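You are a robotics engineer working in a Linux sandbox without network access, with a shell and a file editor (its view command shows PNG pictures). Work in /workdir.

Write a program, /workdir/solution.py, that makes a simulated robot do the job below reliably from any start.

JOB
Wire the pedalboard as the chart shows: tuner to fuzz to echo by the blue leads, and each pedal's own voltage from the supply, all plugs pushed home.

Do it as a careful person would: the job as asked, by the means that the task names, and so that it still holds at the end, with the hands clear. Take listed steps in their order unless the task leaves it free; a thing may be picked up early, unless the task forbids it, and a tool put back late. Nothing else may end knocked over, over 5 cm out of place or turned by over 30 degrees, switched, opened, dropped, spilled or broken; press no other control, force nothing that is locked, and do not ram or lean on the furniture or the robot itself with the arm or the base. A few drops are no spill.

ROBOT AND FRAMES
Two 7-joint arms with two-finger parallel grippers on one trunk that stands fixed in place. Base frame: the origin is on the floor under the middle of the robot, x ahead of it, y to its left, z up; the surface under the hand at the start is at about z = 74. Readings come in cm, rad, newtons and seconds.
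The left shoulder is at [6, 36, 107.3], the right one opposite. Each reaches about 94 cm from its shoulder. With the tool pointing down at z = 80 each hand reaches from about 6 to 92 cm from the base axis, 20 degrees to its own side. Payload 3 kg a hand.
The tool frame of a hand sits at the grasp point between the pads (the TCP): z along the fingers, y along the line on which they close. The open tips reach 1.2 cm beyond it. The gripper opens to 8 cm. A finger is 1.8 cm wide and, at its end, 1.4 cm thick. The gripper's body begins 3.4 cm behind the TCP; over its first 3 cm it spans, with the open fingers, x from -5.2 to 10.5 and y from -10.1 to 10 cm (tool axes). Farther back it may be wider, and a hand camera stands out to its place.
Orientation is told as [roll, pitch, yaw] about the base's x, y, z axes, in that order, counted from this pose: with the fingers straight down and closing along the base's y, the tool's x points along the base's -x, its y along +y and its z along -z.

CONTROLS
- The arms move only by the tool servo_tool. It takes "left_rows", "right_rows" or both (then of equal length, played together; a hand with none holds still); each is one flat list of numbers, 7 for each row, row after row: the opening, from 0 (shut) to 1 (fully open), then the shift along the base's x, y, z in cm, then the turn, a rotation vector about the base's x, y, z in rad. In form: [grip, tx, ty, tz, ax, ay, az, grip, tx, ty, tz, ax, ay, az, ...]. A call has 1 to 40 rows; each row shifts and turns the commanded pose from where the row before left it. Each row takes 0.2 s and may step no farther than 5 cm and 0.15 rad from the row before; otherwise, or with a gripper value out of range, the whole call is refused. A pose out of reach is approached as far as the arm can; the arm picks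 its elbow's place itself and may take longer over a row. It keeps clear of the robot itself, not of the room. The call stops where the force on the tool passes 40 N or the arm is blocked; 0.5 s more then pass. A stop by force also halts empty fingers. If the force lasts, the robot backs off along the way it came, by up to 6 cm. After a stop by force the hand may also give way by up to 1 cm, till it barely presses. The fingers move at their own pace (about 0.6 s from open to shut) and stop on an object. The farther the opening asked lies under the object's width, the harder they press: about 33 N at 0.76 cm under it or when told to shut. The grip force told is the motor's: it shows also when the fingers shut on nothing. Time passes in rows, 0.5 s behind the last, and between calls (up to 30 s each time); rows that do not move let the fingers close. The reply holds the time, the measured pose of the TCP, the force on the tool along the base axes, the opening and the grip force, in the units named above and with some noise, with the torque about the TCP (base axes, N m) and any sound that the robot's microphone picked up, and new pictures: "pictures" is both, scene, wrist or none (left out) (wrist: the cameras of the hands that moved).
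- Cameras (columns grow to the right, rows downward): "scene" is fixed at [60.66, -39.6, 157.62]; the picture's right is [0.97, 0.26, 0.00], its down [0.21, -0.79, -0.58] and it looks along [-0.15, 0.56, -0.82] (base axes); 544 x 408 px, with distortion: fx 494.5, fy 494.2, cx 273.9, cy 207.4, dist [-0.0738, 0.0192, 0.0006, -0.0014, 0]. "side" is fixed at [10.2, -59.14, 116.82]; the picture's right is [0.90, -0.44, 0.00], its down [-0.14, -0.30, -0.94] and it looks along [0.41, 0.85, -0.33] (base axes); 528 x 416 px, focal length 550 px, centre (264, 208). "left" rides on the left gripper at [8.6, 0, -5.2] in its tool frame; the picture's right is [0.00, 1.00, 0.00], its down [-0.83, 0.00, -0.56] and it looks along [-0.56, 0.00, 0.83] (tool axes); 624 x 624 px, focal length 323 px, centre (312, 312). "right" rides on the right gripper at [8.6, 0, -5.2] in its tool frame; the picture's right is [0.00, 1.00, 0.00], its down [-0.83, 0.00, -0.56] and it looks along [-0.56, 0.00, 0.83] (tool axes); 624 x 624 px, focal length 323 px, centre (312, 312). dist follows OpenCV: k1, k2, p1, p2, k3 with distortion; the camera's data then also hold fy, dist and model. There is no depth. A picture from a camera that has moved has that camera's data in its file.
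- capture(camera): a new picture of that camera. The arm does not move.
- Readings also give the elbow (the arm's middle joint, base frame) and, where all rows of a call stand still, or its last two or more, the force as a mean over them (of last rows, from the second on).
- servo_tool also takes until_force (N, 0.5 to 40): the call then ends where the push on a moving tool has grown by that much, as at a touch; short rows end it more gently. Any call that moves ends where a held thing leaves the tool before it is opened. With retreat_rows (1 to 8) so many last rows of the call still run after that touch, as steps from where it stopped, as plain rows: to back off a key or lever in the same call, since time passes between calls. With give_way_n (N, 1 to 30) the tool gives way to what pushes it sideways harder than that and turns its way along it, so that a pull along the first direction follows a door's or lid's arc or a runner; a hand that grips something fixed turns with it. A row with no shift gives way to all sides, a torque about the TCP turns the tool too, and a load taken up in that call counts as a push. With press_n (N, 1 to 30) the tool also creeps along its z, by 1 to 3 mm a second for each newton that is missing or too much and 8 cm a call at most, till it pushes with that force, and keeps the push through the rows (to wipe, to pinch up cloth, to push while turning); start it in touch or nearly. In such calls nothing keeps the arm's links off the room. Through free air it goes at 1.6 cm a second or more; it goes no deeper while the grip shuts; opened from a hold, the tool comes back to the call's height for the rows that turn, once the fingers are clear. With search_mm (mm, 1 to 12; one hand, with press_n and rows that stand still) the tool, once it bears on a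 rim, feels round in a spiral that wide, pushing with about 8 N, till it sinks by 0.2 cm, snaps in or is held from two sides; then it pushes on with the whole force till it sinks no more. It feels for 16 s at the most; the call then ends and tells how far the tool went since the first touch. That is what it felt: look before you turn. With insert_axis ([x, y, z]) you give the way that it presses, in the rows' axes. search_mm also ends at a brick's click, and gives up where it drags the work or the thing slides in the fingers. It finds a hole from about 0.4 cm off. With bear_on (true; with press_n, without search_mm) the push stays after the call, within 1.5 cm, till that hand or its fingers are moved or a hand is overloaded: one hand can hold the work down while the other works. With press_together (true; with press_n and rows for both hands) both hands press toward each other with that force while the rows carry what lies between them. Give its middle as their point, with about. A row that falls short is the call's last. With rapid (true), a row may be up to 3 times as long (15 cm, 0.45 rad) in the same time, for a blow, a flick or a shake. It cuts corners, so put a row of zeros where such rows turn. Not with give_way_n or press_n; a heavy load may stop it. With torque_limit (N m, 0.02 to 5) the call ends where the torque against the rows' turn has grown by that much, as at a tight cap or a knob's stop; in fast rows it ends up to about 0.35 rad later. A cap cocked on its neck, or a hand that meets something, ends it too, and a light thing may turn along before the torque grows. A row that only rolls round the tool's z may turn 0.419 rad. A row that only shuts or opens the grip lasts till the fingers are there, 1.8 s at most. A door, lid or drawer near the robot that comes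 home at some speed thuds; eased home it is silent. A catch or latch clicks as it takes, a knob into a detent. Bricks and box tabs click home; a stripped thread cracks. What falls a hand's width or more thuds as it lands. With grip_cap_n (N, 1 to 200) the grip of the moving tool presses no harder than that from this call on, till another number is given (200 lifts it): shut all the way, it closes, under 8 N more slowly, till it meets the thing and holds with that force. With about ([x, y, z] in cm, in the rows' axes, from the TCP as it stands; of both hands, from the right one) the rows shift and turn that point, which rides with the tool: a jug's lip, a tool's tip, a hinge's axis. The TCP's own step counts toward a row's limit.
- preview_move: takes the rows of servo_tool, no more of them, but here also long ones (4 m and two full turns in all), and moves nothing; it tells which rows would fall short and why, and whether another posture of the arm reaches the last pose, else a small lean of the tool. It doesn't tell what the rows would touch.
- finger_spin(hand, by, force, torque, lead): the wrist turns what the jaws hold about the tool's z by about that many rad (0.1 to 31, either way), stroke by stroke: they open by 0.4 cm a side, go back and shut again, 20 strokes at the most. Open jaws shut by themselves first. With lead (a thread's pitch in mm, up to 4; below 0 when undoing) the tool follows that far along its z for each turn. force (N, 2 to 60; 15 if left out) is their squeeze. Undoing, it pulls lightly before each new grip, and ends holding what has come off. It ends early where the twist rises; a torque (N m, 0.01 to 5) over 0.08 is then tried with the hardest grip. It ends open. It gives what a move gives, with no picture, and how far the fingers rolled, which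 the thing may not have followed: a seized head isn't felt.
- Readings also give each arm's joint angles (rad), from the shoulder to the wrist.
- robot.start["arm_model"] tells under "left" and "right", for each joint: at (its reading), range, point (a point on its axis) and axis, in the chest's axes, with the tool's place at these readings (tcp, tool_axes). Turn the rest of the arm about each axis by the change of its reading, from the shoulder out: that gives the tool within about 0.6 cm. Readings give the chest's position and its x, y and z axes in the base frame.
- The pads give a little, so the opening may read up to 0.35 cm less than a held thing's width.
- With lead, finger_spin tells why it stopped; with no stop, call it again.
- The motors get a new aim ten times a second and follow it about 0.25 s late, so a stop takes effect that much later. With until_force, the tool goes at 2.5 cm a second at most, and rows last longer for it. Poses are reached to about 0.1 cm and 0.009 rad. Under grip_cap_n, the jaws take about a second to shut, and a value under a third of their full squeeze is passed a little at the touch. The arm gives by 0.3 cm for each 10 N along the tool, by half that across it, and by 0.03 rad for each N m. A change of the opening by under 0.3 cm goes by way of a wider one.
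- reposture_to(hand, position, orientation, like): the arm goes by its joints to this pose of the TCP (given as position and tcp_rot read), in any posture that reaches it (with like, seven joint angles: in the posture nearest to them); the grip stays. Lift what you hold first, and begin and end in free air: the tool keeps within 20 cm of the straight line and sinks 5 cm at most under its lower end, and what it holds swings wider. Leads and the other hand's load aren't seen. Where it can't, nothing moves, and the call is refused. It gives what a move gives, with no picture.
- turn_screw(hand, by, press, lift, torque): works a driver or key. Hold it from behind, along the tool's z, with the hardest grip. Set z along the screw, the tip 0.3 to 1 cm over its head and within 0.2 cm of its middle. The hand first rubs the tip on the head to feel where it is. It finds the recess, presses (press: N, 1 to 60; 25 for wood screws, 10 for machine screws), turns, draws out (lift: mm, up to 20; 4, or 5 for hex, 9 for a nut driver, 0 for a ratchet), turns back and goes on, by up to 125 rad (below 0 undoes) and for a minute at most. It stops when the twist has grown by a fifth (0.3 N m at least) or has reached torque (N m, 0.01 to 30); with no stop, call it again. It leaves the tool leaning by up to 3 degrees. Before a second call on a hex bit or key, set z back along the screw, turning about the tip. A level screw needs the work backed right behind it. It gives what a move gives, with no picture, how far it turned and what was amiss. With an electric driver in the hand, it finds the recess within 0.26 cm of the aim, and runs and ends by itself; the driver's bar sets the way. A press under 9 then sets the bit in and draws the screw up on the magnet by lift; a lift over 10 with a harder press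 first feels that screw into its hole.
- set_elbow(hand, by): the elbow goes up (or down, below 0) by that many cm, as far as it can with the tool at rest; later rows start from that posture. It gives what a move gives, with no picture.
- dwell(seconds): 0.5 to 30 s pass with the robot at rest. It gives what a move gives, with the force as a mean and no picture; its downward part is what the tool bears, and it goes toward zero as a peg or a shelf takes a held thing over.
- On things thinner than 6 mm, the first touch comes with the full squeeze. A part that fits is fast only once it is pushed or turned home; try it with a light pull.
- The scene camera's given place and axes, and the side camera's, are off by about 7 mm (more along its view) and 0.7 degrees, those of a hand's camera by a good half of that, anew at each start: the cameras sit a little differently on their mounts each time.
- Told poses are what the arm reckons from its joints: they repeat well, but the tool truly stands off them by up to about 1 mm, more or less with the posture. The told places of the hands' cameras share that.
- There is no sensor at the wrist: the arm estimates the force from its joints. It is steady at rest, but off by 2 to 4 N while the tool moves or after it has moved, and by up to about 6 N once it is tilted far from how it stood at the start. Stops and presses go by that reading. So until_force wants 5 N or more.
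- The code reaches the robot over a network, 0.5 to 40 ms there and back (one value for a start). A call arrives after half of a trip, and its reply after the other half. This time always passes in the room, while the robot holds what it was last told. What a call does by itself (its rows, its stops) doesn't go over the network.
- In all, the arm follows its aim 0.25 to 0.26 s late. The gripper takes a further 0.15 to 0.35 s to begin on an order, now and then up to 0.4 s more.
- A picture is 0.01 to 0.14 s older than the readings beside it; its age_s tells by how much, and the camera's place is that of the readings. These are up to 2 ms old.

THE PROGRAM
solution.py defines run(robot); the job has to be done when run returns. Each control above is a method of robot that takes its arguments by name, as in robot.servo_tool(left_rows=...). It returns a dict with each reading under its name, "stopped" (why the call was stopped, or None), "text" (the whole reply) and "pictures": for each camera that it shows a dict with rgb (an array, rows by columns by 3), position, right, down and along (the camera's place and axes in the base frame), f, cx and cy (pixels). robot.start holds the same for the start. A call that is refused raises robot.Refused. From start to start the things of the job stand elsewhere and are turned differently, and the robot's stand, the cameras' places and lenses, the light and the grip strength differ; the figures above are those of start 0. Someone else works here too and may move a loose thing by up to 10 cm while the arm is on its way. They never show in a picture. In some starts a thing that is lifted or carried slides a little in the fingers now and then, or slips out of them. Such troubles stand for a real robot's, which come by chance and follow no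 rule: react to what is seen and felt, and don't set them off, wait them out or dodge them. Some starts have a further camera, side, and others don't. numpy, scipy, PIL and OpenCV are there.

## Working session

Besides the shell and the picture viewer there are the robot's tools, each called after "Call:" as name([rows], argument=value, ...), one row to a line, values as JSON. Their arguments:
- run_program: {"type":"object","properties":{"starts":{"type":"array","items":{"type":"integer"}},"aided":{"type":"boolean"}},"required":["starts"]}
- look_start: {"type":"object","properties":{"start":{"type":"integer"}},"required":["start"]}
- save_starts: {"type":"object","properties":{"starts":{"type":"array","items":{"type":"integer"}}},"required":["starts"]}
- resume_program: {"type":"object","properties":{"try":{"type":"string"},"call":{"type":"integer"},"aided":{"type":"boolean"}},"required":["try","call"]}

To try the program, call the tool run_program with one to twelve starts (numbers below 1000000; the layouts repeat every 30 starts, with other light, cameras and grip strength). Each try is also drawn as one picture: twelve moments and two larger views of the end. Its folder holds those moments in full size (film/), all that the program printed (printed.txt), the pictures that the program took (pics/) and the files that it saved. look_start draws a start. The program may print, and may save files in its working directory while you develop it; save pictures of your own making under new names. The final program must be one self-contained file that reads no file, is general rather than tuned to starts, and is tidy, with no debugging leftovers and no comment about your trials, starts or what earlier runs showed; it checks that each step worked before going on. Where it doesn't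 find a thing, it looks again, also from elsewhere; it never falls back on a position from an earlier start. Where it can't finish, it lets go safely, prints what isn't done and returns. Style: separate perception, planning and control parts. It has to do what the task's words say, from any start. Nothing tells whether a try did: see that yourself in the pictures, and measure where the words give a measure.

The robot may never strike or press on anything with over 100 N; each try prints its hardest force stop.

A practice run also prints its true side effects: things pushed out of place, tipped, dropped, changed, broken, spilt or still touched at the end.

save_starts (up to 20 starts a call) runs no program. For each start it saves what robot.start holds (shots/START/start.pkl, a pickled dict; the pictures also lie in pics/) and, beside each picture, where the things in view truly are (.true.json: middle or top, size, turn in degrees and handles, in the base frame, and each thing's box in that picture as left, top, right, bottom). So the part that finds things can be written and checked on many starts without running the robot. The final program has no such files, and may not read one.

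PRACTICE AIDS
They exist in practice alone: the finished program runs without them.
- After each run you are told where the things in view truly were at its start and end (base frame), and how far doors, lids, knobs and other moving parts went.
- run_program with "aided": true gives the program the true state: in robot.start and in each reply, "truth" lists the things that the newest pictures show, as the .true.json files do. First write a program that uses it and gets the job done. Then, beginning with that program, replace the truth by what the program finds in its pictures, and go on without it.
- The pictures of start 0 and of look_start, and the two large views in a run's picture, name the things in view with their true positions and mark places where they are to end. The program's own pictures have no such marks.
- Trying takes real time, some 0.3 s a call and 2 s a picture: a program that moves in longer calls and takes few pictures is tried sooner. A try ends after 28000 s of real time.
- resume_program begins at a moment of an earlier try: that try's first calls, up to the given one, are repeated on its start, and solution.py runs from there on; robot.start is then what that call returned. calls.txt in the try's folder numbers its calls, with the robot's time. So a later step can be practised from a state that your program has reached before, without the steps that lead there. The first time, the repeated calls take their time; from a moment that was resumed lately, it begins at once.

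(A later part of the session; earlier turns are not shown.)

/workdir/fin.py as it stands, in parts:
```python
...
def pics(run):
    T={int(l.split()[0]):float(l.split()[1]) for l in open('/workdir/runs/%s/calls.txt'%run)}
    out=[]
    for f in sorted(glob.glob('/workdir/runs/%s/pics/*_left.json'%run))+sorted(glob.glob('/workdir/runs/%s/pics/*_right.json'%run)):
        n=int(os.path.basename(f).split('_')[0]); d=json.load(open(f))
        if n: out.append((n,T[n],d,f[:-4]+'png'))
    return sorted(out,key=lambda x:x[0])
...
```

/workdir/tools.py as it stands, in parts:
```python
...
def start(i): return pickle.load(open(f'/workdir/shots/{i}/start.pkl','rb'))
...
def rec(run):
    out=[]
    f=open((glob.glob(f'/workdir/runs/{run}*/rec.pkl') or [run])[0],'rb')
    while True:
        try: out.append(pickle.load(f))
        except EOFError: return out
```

View /workdir/tmp/a.png

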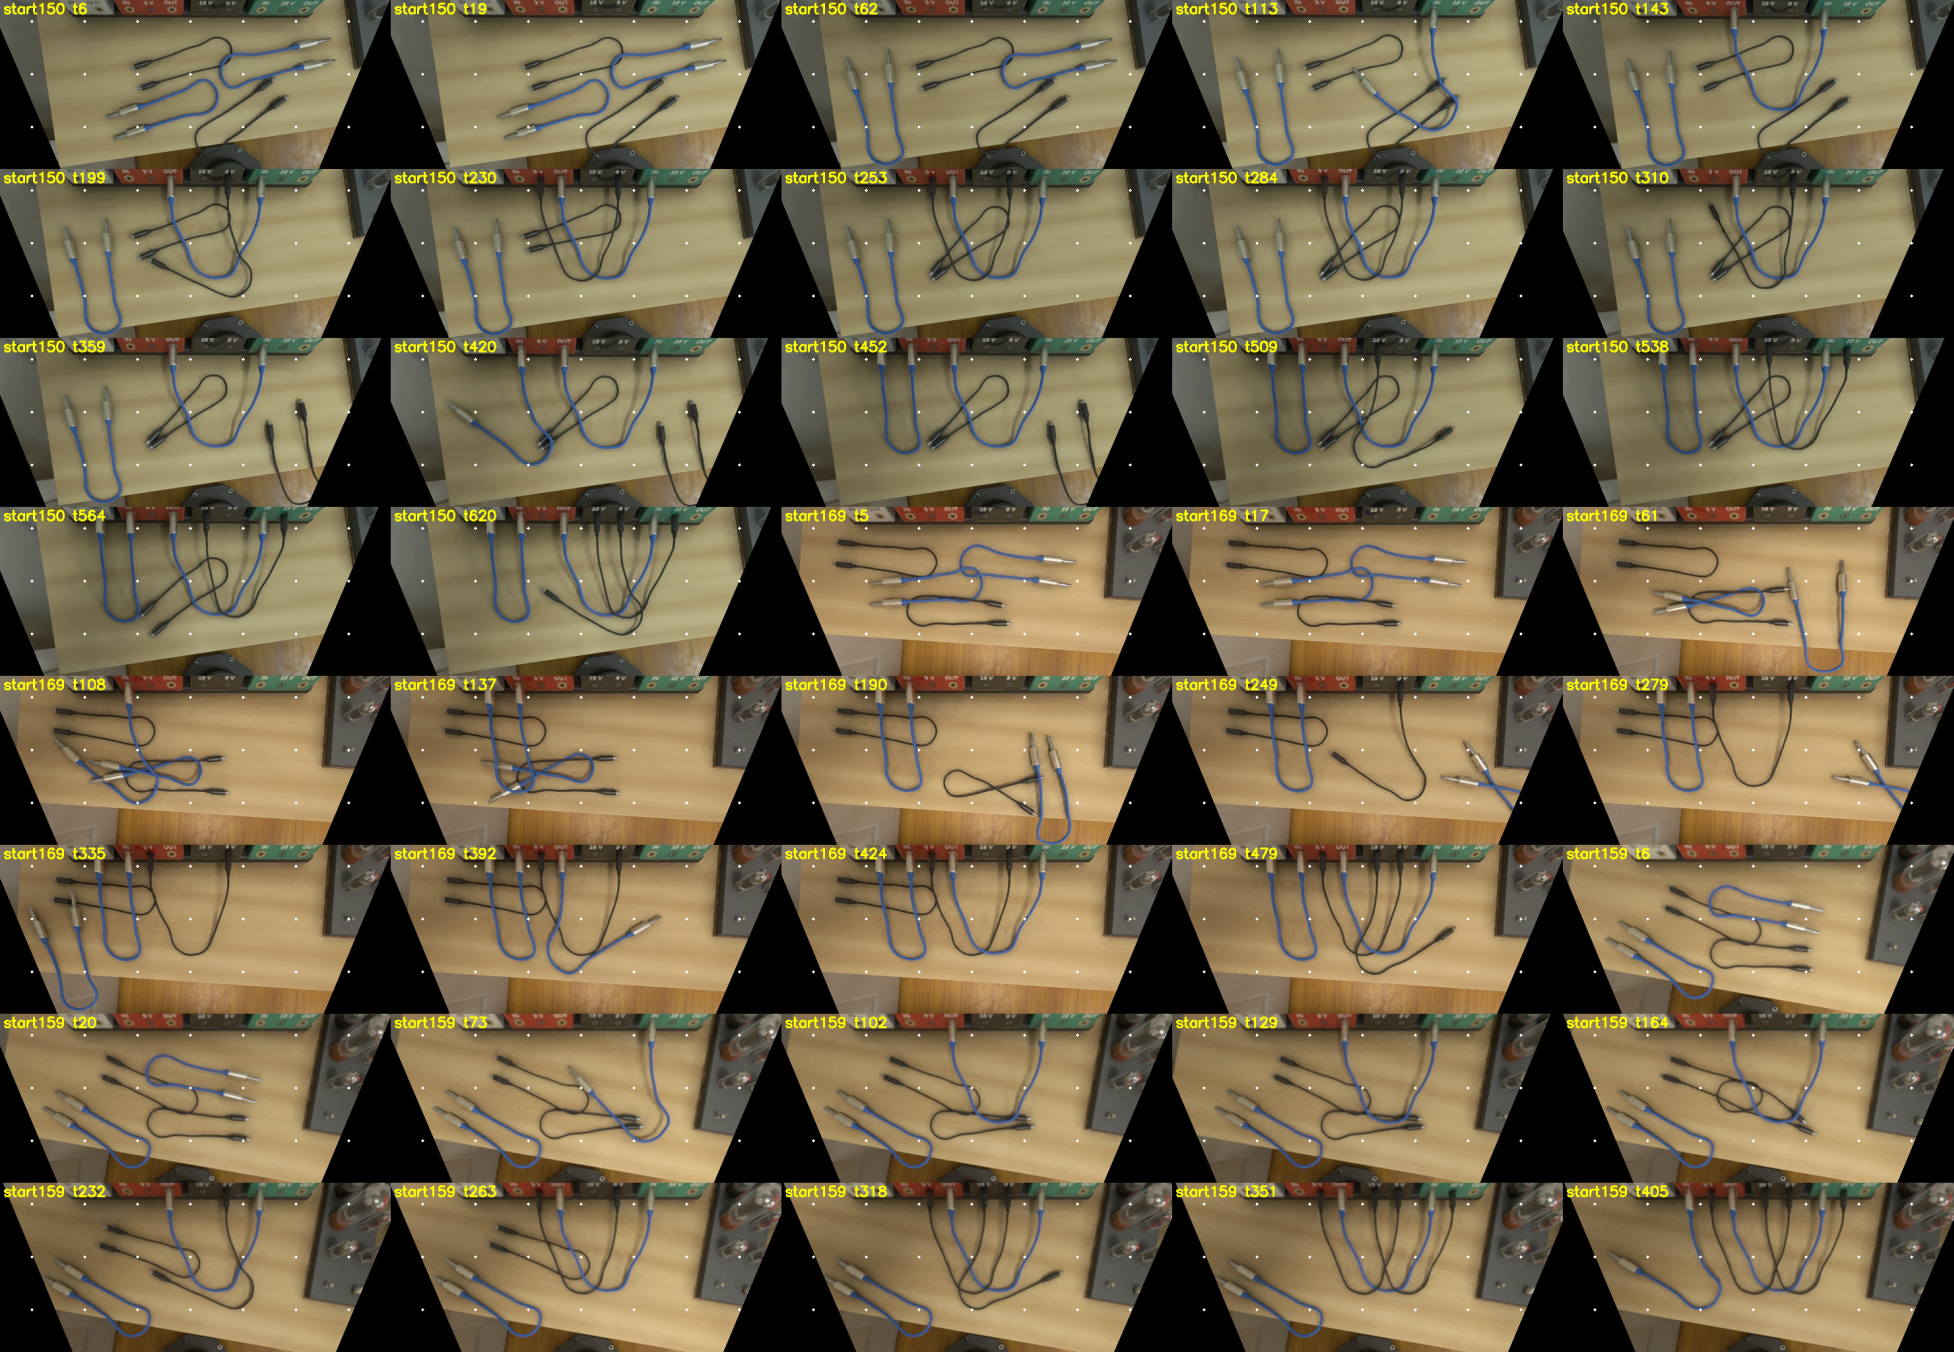

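```bash
cd /workdir && sed -i 's/if n: out.append/if n in T: out.append/' fin.py && python fin.py 039_start214:0:1300 && md5sum solution.py && cat -n runs/039_start214/printed.txt | head -42
```

```text
347b1714f5213cdabc37613b3d8c460d  solution.py
     1	Taking a black cord to a better place with the left hand.
     2	Taking a black plug to fuzz 9 V with the left hand.
     3	Taking a black plug to supply 9 V with the left hand.
     4	Taking a blue plug to a better place with the left hand.
     5	Taking a black cord to a better place with the left hand.
     6	Trouble: the lead is caught or has slipped out
     7	Taking a blue plug to tuner out with the left hand.
     8	Taking a blue plug to fuzz in with the left hand.
     9	Taking a blue plug to fuzz out with the left hand.
    10	Taking a blue plug to echo in with the left hand.
    11	Taking a black plug to echo 18 V with the left hand.
    12	Trouble: the plug is not where it was seen
    13	Taking a black plug to echo 18 V with the left hand.
    14	Trouble: the fingers shut to 0.35 cm, not to 1.05 cm
    15	Taking a black plug to echo 18 V with the left hand.
    16	Trouble: the fingers shut to 0.32 cm, not to 1.05 cm
    17	Unplugging echo in to make way for another lead.
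    18	Laying the lead in fuzz out again with the left hand.
    19	Taking a blue plug to a better place with the left hand.
    20	Taking a blue plug to fuzz out with the left hand.
    21	Taking a blue plug to echo in with the left hand.
    22	Taking a black plug to echo 18 V with the left hand.
    23	Trouble: the plug is not where it was seen
    24	Unplugging echo in to make way for another lead.
    25	Laying the lead in fuzz out again with the left hand.
    26	Taking a blue plug to a better place with the left hand.
    27	Taking a blue plug to fuzz out with the left hand.
    28	Taking a blue plug to echo in with the left hand.
    29	Unplugging echo in to make way for another lead.
    30	Laying the lead in fuzz out again with the left hand.
    31	Taking a black plug to echo 18 V with the left hand.
    32	Trouble: the fingers shut to 0.32 cm, not to 1.05 cm
    33	Taking a blue plug to a better place with the left hand.
    34	Taking a blue plug to a better place with the left hand.
    35	Taking a blue plug to a better place with the left hand.
    36	Taking a black plug to echo 18 V with the left hand.
    37	Trouble: there is no room for the fingers
    38	Dragging a black lead into the open with the left hand.
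    39	Taking a blue plug to fuzz out with the left hand.
    40	Taking a blue plug to echo in with the left hand.
    41	Trouble: no loose lead is to be seen
    42	Trouble: no loose lead is to be seen
```

View /workdir/tmp/a.png

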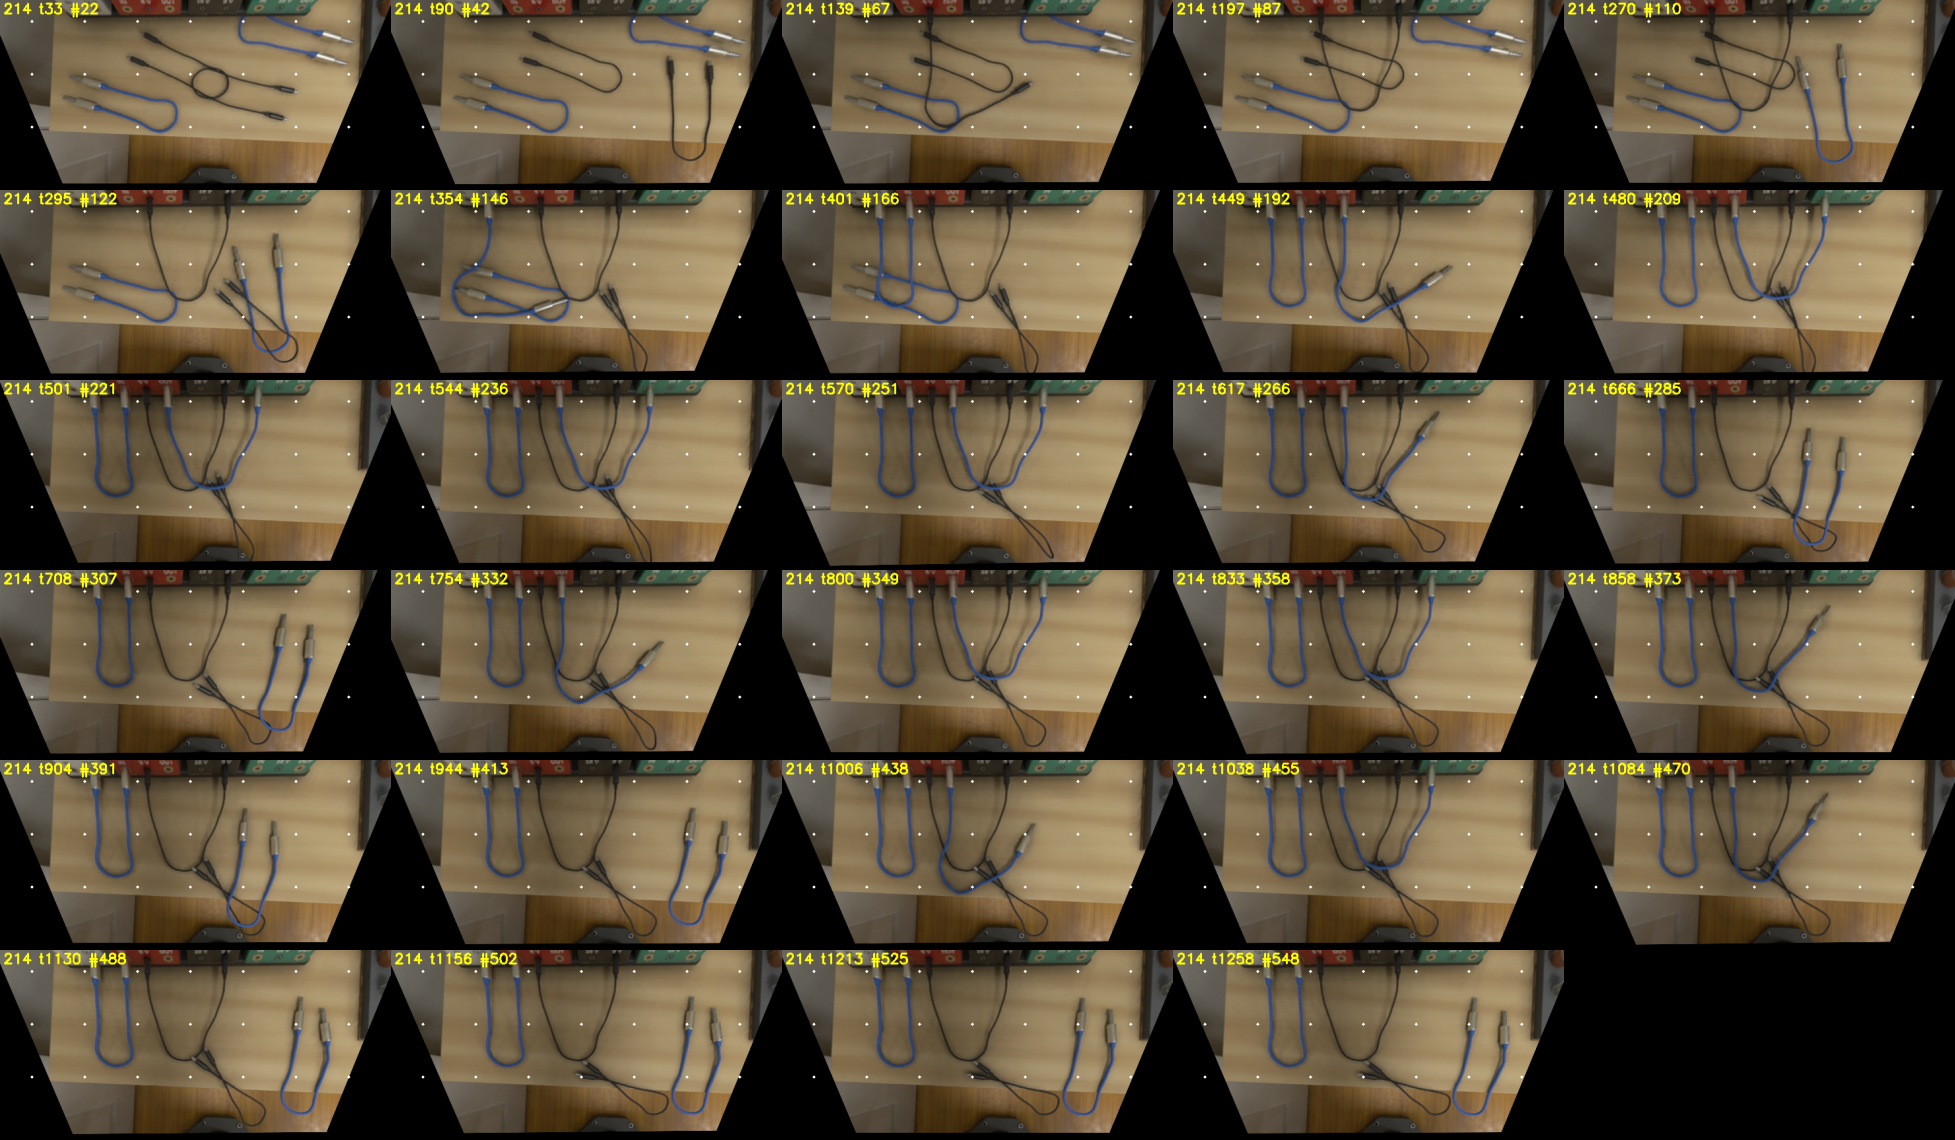

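```bash
cd /workdir && python fin.py 039_start211:0:330 039_start219:260:800 && sed -n 17,60p runs/039_start211/calls.txt | tr '\n' ';'; ls runs/039_start211/film; ls runs/039_start211/pics | grep png | head -40 | tr '\n' ' '; sed -n 88,97p runs/039_start214/calls.txt
```

```text
17 18.0 s capture;18 20.6 s servo_tool;19 20.7 s capture;20 30.4 s reposture_to;21 31.9 s servo_tool;22 33.8 s servo_tool;23 37.2 s servo_tool;24 38.1 s servo_tool;25 41.7 s servo_tool;26 44.8 s servo_tool;27 49.4 s dwell;28 53.3 s servo_tool;29 54.6 s servo_tool;30 57.2 s servo_tool;31 58.3 s servo_tool;32 60.1 s servo_tool;33 62.5 s servo_tool;34 62.5 s capture;35 71.5 s reposture_to;36 73.4 s servo_tool;37 74.5 s servo_tool;38 77.9 s servo_tool;39 79.0 s servo_tool;40 82.8 s servo_tool;41 86.1 s servo_tool;42 88.5 s servo_tool;43 89.3 s servo_tool;44 90.7 s servo_tool;45 92.5 s servo_tool;46 93.8 s servo_tool;47 93.9 s capture;48 96.0 s servo_tool;49 96.1 s capture;50 98.8 s servo_tool;51 98.8 s capture;52 108.5 s servo_tool;53 109.7 s servo_tool;54 113.0 s servo_tool;55 114.2 s servo_tool;56 115.7 s servo_tool;57 117.5 s servo_tool;58 119.2 s servo_tool;59 119.2 s capture;60 121.4 s servo_tool;00_0s.png
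01_30s.png
02_53s.png
03_86s.png
04_116s.png
05_156s.png
06_187s.png
07_246s.png
08_311s.png
09_394s.png
10_463s.png
11_558s.png
000_left.png 000_right.png 000_scene.png 000_side.png 003_left.png 006_left.png 008_left.png 010_left.png 013_left.png 015_left.png 017_left.png 020_left.png 022_left.png 042_left.png 059_left.png 061_left.png 064_left.png 074_left.png 076_left.png 079_left.png 089_left.png 093_left.png 110_left.png 114_left.png 125_left.png 133_left.png 135_left.png 143_left.png 151_left.png 153_left.png 165_left.png 173_left.png 175_left.png 183_left.png 190_left.png 193_left.png 207_left.png 215_left.png 217_left.png 225_left.png 88 203.9 s reposture_to
89 207.7 s servo_tool
90 208.8 s servo_tool
91 212.3 s servo_tool
92 213.4 s servo_tool
93 221.9 s servo_tool
94 223.4 s servo_tool
95 224.5 s servo_tool
96 227.6 s servo_tool
97 227.6 s capture
```

View /workdir/tmp/a.png

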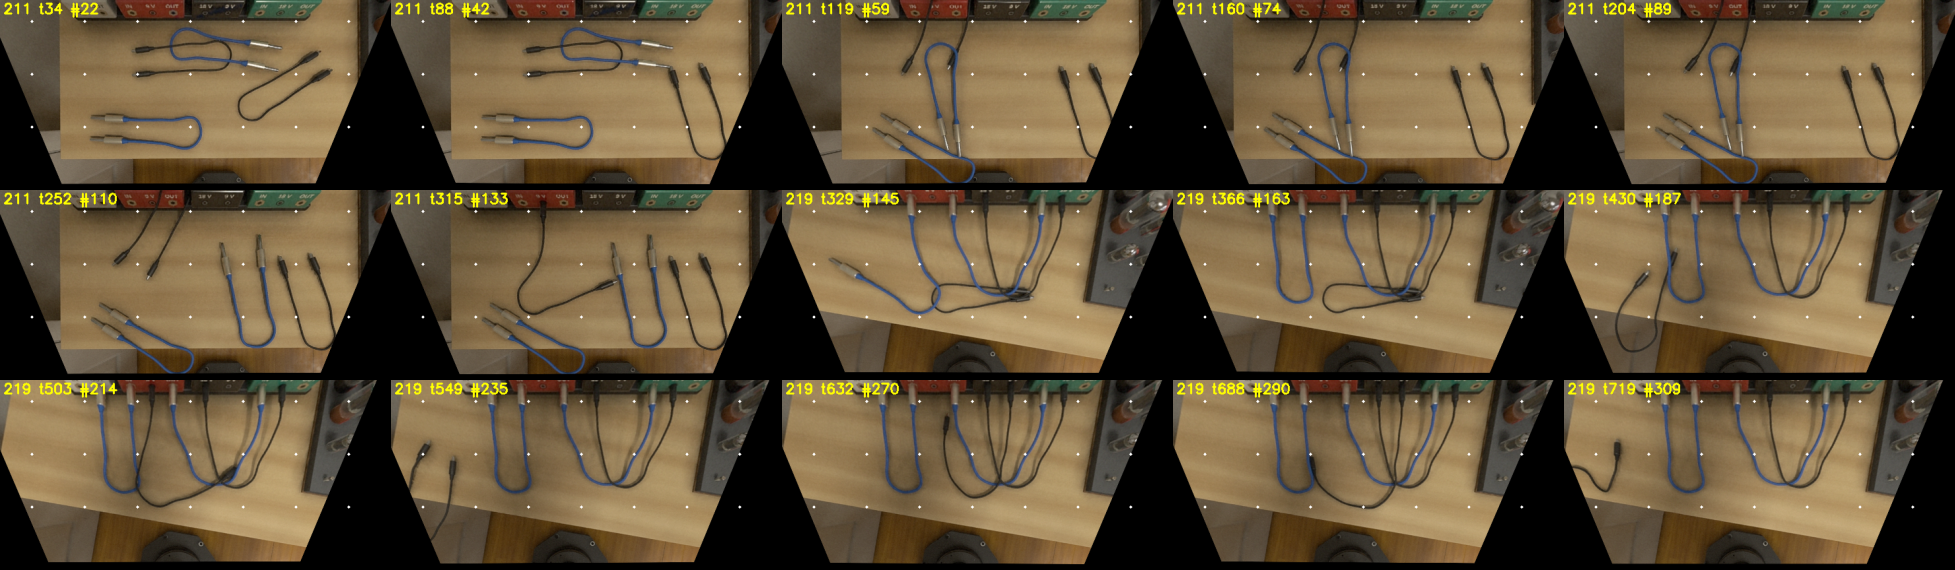

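View /workdir/runs/039_start211/film.png

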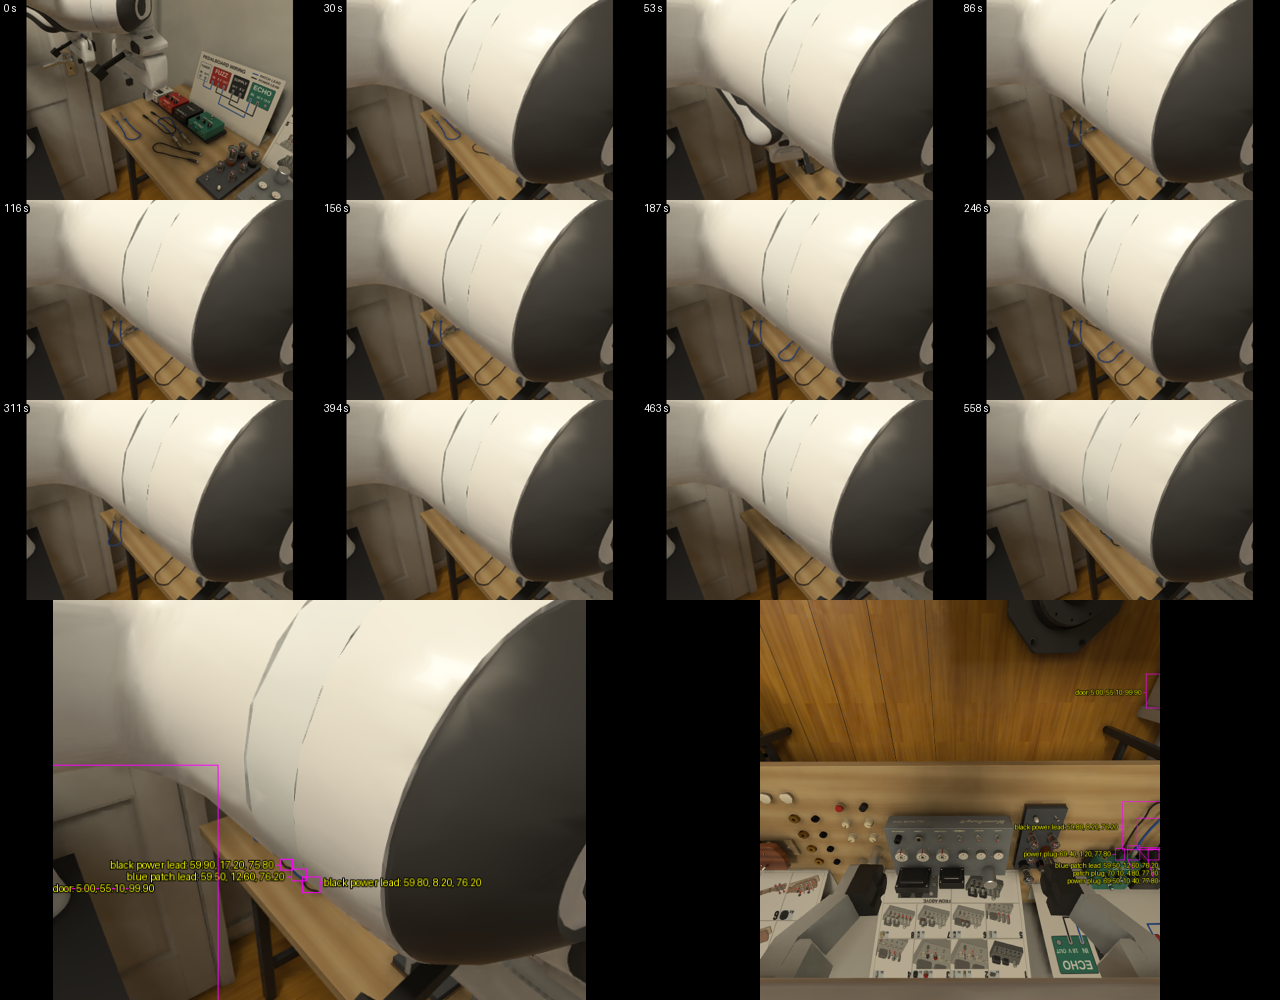

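```bash
cd /workdir && cp solution.py tmp/final_039.py && cat > solution.py <<'EOF'
def run(robot):
    for k,v in robot.start.items():
        if k.startswith('left') or k in ('t','text','stopped'): print(k,v)
EOF
```

```text
(no output)
```

Call:
resume_program(try="039_start211", call=41)

```text
start 211: the program ran to its end; ended at 86 s after 0 calls; force stops 0; side effects: pb patch1 is still touched; picture: runs/040_start211/film.png
truly, at the start (base frame, cm): blue patch lead middle [49.8, 21.6, 74.3]; patch plug middle [48.3, 33.1, 74.7], turned -3.0 degrees; patch plug middle [52.5, 32.8, 74.7], turned -3.0 degrees; blue patch lead middle [66.4, 14.4, 74.4]; patch plug middle [66.4, 2.9, 74.7], turned 170.0 degrees; patch plug middle [62.3, 3.5, 74.7], turned 168.0 degrees; black power lead middle [64.3, 16.2, 74.4]; power plug middle [61.1, 26.3, 74.5], turned 6.0 degrees; power plug middle [65.8, 26.4, 74.6], turned 6.0 degrees; black power lead middle [57.0, 1.3, 74.3]; power plug middle [64.1, -6.4, 74.5], turned -148.0 degrees; power plug middle [60.6, -8.6, 74.5], turned -148.0 degrees; door lever middle [33.9, 55.1, 102.1], turned to -0.0 degrees (shut 0.0, open 40.0); fuse middle [57.5, -18.4, 76.0], turned -90.0 degrees; door middle [5.0, 55.1, 99.9], turned to 0.0 degrees (shut 0.0, open 100.0); small valve middle [63.4, -18.4, 78.2], turned -30.0 degrees
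truly, at the end (base frame, cm): blue patch lead middle [43.9, 23.0, 74.0]; patch plug middle [48.5, 33.4, 74.7], turned -33.0 degrees; patch plug middle [51.4, 31.8, 74.7], turned -32.0 degrees; blue patch lead middle [61.5, 21.6, 75.5]; patch plug middle [52.5, 22.3, 74.7], turned -89.0 degrees; patch plug middle [48.4, 20.6, 74.7], turned -83.0 degrees; black power lead middle [68.7, 20.4, 82.2]; power plug middle [65.3, 20.3, 75.1], turned 71.0 degrees; power plug middle [66.3, 26.0, 75.0], turned 67.0 degrees; black power lead middle [50.9, -6.9, 74.3]; power plug middle [60.3, -0.9, 74.5], turned -73.0 degrees; power plug middle [60.9, -6.9, 74.6], turned -67.0 degrees; pedalboard middle [76.9, 16.8, 77.9], turned -91.0 degrees; wiring chart middle [91.4, 2.8, 87.7], turned -88.0 degrees; small valve middle [63.4, -18.4, 78.2], turned -30.0 degrees; rectifier valve middle [69.2, -18.4, 79.4], turned -65.0 degrees
truly, parts that move: door lever turns from 0 (shut) to 40 (open) degrees: -0 at the start, -0 to -0 on the way, -0 at the end; door turns from 0 (shut) to 100 (open) degrees: 0 at the start, 0 to 0 on the way, 0 at the end
stopped None
text t: 86.1
left_position: [64.94, 20.37, 79.11]
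left_tcp_rot: [0.0, -0.147, 0.107]
left_force: [-0.2, 0.0, 0.4]
left_torque: [0.08, -0.16, 0.09]
left_opening: 0.44
left_finger_force: 26.4
left_joint angles: [0.93, 0.745, -0.628, 2.018, 0.785, 0.478, -0.133]
left_elbow: [25.6, 17.81, 126.01]
right_position: [34.02, -41.95, 111.03]
right_tcp_rot: [0.002, -0.002, 0.0]
right_force: [0.6, -0.2, -0.9]
right_torque: [0.02, -0.06, -0.03]
right_opening: 7.99
right_finger_force: 0.0
right_joint angles: [0.223, -0.951, -0.346, 2.712, -0.284, 1.358, 0.08]
right_elbow: [-14.1, -43.39, 132.0]
left joints allow a turn about the tool's z of: [4.712, -2.443]
the left forearm leant on something, up to 16 N
chest position: [0.0, -0.01, 107.3]
chest axes: [[1.0, 0.0, 0.0001], [0.0, 1.0, 0.0001], [-0.0001, -0.0001, 1.0]]
stops so far: 1
t 86.1
left_position [64.94, 20.37, 79.11]
left_tcp_rot [0.0, -0.147, 0.107]
left_force [-0.2, 0.0, 0.4]
left_torque [0.08, -0.16, 0.09]
left_opening 0.44
left_finger_force 26.4
left_joint angles [0.93, 0.745, -0.628, 2.018, 0.785, 0.478, -0.133]
left_elbow [25.6, 17.81, 126.01]
left joints allow a turn about the tool's z of [4.712, -2.443]
```

```bash
cd /workdir && cp tmp/final_039.py solution.py && cat rp.py ev.py | head -90
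```

```text
from ev import *
np.set_printoptions(legacy='1.25',precision=2,suppress=True,linewidth=200)
class Fake:
    Refused=KeyError
    def __init__(s,st): s.start=st
_cache={}
def state(run,t):
    """a Job as it stood at the capture nearest t, and that capture"""
    if run not in _cache:
        b,E,R=events(run); _cache[run]=(b,E,R,Room([e['view'] for e in E[:3]],b))
    b,E,R,room=_cache[run]; e=min(E,key=lambda e:abs(e['t']-t))
    job=Job(Fake(R[0][2])); job.board=b; job.room=room; target=None
    for n,k,r in R[1:e['i']+1]:
        if n.startswith('note:Taking') and 'better' not in n: target=[s for s in SOCKETS.values() if ' to '+s.name+' with' in n][0]
        if n.startswith('note:Laying'): target=[s for s in SOCKETS.values() if ' in '+s.name+' again' in n][0]; job.filled=[s for s in job.filled if s is not target]
        if n.startswith('note:  push True'): job.filled+=[target]*(target not in job.filled)
        if n.startswith('note:') and 'filled' in k and not n.startswith(('note:  push True','note:Laying')): job.filled=[SOCKETS[x] for x in k["filled"]]
        if r: job.readings.update({a:v for a,v in r.items() if a!='pictures'})
    job.target=target
    return job,e
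def survey_scene(job,e): return job.scene(e['view'],job.board.point([-38,38],[[0],[30]],0),1.0)
def near_scene(job,e): return job.scene(e['view'],e['pose'].position-5*heading(e['pose'].yaw),9.0,least=0.5)
def say(b,p): return '%s s%.1f d%.1f y%.2f q%.2f'%(p.kind.name,*b.local(p.middle),wrap(p.yaw-b.yaw),p.quality)
def sayg(b,g): return 'y%.2f t%.2f o%.1f c%.1f'%(wrap(g.pose.yaw-b.yaw),g.pose.tilt,g.opening,g.cost)
if __name__=='__main__':
    import sys
    for arg in sys.argv[1:]:
        run,ts=arg.split(':')
        for t in ts.split(','):
            job,e=state(run,float(t)); b=job.board
            sc=survey_scene(job,e) if e['pose'].position[2]>95 else near_scene(job,e)
            print(run,t,[s.name for s in job.filled])
            for p in sc.plugs: print('  ',say(b,p),[sayg(b,g) for g in plug_grasps(sc,p)[:3]])
from lib import *
from tools import *
def events(run):
    """captures with context"""
    R=rec(run); last=dict(R[0][2]); note=''; out=[]; end=[k for n,k,r in R if n=='note:end']
    first=[k['board'] for n,k,r in R if n.startswith('note:') and k.get('board')]
    board=Board(*first[0]) if first else None; mounts=dict(zip(('left','right'),end[0]['mounts'])) if end else {}
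    for i,(n,k,r) in enumerate(R):
        if n.startswith('note:'): note=n[5:]; continue
        last.update({a:b for a,b in r.items() if a not in('pictures',)})
        if n=='capture' and k['camera'] in('left','right'):
            c=k['camera']; _,p,y=last[c+'_tcp_rot']
            out.append(dict(i=i,t=last['t'],note=note,cam=c,view=View(r['pictures'][c],mounts.get(c,np.zeros(6)),float(last[c+'_opening'])),pose=Pose(np.array(last[c+'_position']),y,-p),truth=r.get('truth',[]),opening=float(last[c+'_opening'])))
    return board,out,R
```

```bash
cd /workdir && cat > solution.py <<'EOF'
import numpy as np
def run(robot):
    print(robot.start['text'])
    for c in ('left','right','side','scene'): robot.capture(camera=c)
EOF
```

```text
(no output)
```

Call:
resume_program(try="039_start211", call=40)

```text
start 211: the program ran to its end; ended at 83 s after 4 calls; force stops 0; side effects: door leaf is still touched; pb patch1 is still touched; pb power2 is still touched; picture: runs/041_start211/film.png
truly, at the start (base frame, cm): blue patch lead middle [49.8, 21.6, 74.3]; patch plug middle [48.3, 33.1, 74.7], turned -3.0 degrees; patch plug middle [52.5, 32.8, 74.7], turned -3.0 degrees; blue patch lead middle [66.4, 14.4, 74.4]; patch plug middle [66.4, 2.9, 74.7], turned 170.0 degrees; patch plug middle [62.3, 3.5, 74.7], turned 168.0 degrees; black power lead middle [64.3, 16.2, 74.4]; power plug middle [61.1, 26.3, 74.5], turned 6.0 degrees; power plug middle [65.8, 26.4, 74.6], turned 6.0 degrees; black power lead middle [57.0, 1.3, 74.3]; power plug middle [64.1, -6.4, 74.5], turned -148.0 degrees; power plug middle [60.6, -8.6, 74.5], turned -148.0 degrees; door lever middle [33.9, 55.1, 102.1], turned to -0.0 degrees (shut 0.0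, open 40.0); fuse middle [57.5, -18.4, 76.0], turned -90.0 degrees; door middle [5.0, 55.1, 99.9], turned to 0.0 degrees (shut 0.0, open 100.0); small valve middle [63.4, -18.4, 78.2], turned -30.0 degrees
truly, at the end (base frame, cm): blue patch lead middle [49.8, 21.6, 74.3]; patch plug middle [48.3, 33.1, 74.7], turned -3.0 degrees; patch plug middle [52.5, 32.8, 74.7], turned -3.0 degrees; blue patch lead middle [57.9, 25.4, 96.0]; patch plug middle [59.6, 25.2, 83.2], turned -174.0 degrees; patch plug middle [52.6, 26.7, 86.7], turned -174.0 degrees; black power lead middle [59.7, 25.0, 95.3]; power plug middle [59.2, 23.7, 84.3], turned 57.0 degrees; power plug middle [61.1, 27.4, 85.9], turned 58.0 degrees; black power lead middle [50.9, -6.9, 74.3]; power plug middle [60.3, -0.9, 74.5], turned -73.0 degrees; power plug middle [60.9, -6.9, 74.6], turned -67.0 degrees; pedalboard middle [76.9, 16.8, 77.9], turned -91.0 degrees; door lever middle [33.9, 55.1, 102.1], turned to -0.0 degrees (shut 0.0, open 40.0); wiring chart middle [91.4, 2.8, 87.7], turned -88.0 degrees
truly, parts that move: door lever turns from 0 (shut) to 40 (open) degrees: -0 at the start, -0 to -0 on the way, -0 at the end; door turns from 0 (shut) to 100 (open) degrees: 0 at the start, 0 to 0 on the way, 0 at the end
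t: 82.8
left_position: [57.7, 25.03, 103.56]
left_tcp_rot: [0.002, -0.145, 0.107]
left_force: [-0.5, 0.7, -1.6]
left_torque: [0.09, -0.18, -0.03]
left_opening: 0.44
left_finger_force: 26.4
left_joint angles: [1.48, -0.239, -1.229, 2.285, -0.377, 0.834, 0.593]
left_elbow: [13.3, 41.51, 138.71]
right_position: [34.04, -41.94, 111.02]
right_tcp_rot: [0.002, -0.002, 0.0]
right_force: [0.3, 0.3, -0.2]
right_torque: [-0.06, -0.18, 0.05]
right_opening: 7.99
right_finger_force: 0.0
right_joint angles: [0.225, -0.951, -0.346, 2.712, -0.284, 1.36, 0.079]
right_elbow: [-14.1, -43.39, 132.0]
left joints allow a turn about the tool's z of: [4.712, -1.571]
the left forearm leant on something, up to 90 N
chest position: [0.02, 0.0, 107.3]
chest axes: [[1.0, 0.0001, -0.0001], [-0.0001, 1.0, 0.0001], [0.0001, -0.0001, 1.0]]
stops so far: 1
stopped in row 16 (left hand): the arm was blocked (forearm on something outside); the commanded pose is now the measured one
```

```bash
cd /workdir && cp tmp/final_039.py solution.py && ls runs/041_start211/pics && grep -l "leant\|forearm\|blocked" runs/*/printed.txt
```

```text
052_left.json
052_left.png
053_right.json
053_right.png
054_side.json
054_side.png
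056_scene.json
056_scene.png
runs/006_start0/printed.txt
runs/007_start0/printed.txt
runs/039_start211/printed.txt
runs/040_start211/printed.txt
runs/041_start211/printed.txt
```

```bash
cd /workdir && cat tools.py | head -30; cat > tmp/elb.py <<'EOF'
import sys; sys.path.insert(0,'/workdir')
from ev import *
import glob,os,re,pickle
from multiprocessing import Pool
def one(p):
    run=p.split('/')[-2]; R=rec(run); out=[]; lean=[]
    last=dict(R[0][2])
    for i,(n,k,r) in enumerate(R[1:],1):
        if n.startswith('note:') or not r: continue
        m=re.search(r'[^\n]*leant[^\n]*',r.get('text',''))
        if m: lean.append((round(r['t']),m.group(0)))
        if 'left_elbow' in r:
            out.append((n,{a:v for a,v in k.items()},{a:last.get(a) for a in ('t','left_position','left_tcp_rot','left_joint angles','left_elbow')},{a:r.get(a) for a in ('t','left_position','left_tcp_rot','left_joint angles','left_elbow','stopped')}))
        last.update(r)
    return run,out,lean,{k:v for k,v in R[0][2].items() if k not in('pictures','truth')}
if __name__=='__main__':
    ps=sorted(glob.glob('/workdir/runs/03[3-8]_*/rec.pkl'))
    with Pool(2) as p: D=p.map(one,ps)
    pickle.dump(D,open('/workdir/tmp/elb.pkl','wb'))
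    for run,out,lean,_ in D:
        ys=sorted((o[3]['left_elbow'][1] for o in out),reverse=True)
        if ys[0]>38.3 or lean: print(run,np.round(ys[:4],1),lean[:3])
    print(len(D))
EOF
time python tmp/elb.py
```

```text
import pickle, json, glob, numpy as np, cv2
from PIL import Image
def start(i): return pickle.load(open(f'/workdir/shots/{i}/start.pkl','rb'))
def truth(i):
    out={}
    for f in sorted(glob.glob(f'/workdir/shots/{i}/pics/*.true.json')):
        for t in json.load(open(f))['things']:
            out[(t['name'],tuple(t.get('centre',t.get('top',[]))))]=t
    return list(out.values())
def sheet(ims,cols,path,scale=1):
    h=max(i.shape[0] for i in ims); w=max(i.shape[1] for i in ims)
    rows=(len(ims)+cols-1)//cols
    S=np.zeros((rows*h,cols*w,3),np.uint8)
    for k,im in enumerate(ims):
        if im.ndim==2: im=np.dstack([im]*3)
        S[k//cols*h:k//cols*h+im.shape[0],k%cols*w:k%cols*w+im.shape[1]]=im
    if scale!=1: S=cv2.resize(S,None,fx=scale,fy=scale,interpolation=cv2.INTER_AREA if scale<1 else cv2.INTER_CUBIC)
    Image.fromarray(S).save(path)
def load(run,name):
    d=pickle.load(open(f'/workdir/runs/{run}/{name}.pkl','rb')); return d
def pic(run,name):
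    d=load(run,name); return list(d['r']['pictures'].values())[0]
def rec(run):
    out=[]
    f=open((glob.glob(f'/workdir/runs/{run}*/rec.pkl') or [run])[0],'rb')
    while True:
        try: out.append(pickle.load(f))
        except EOFError: return out
033_start33 [39.1 37.8 37.7 37.7] []
033_start48 [38.7 37.7 37.7 37.6] []
033_start54 [38.6 37.4 37.4 37.4] []
035_start74 [38.4 37.9 37.7 37.3] []
035_start80 [41.4 37.9 37.7 37.7] []
035_start89 [38.7 38.7 38.  37.9] []
036_start100 [38.7 38.4 37.3 37.2] []
036_start103 [39.5 39.4 39.2 38.9] []
036_start111 [39.1 39.1 38.  37.8] []
036_start99 [39.6 39.6 38.4 38.2] []
037_start128 [39.4 38.2 38.  37.3] []
037_start147 [38.4 37.9 37.5 37.4] []
038_start153 [39.1 38.  37.6 37.5] []
038_start158 [39.2 37.8 37.6 37.6] []
038_start164 [38.7 37.5 37.4 37.3] []
038_start167 [39.8 39.8 38.6 37.8] []
038_start171 [39.  38.9 38.9 38.8] []
038_start175 [38.9 37.5 37.2 36.4] []
61
real	0m3.197s
user	0m2.680s
sys	0m2.026s
```

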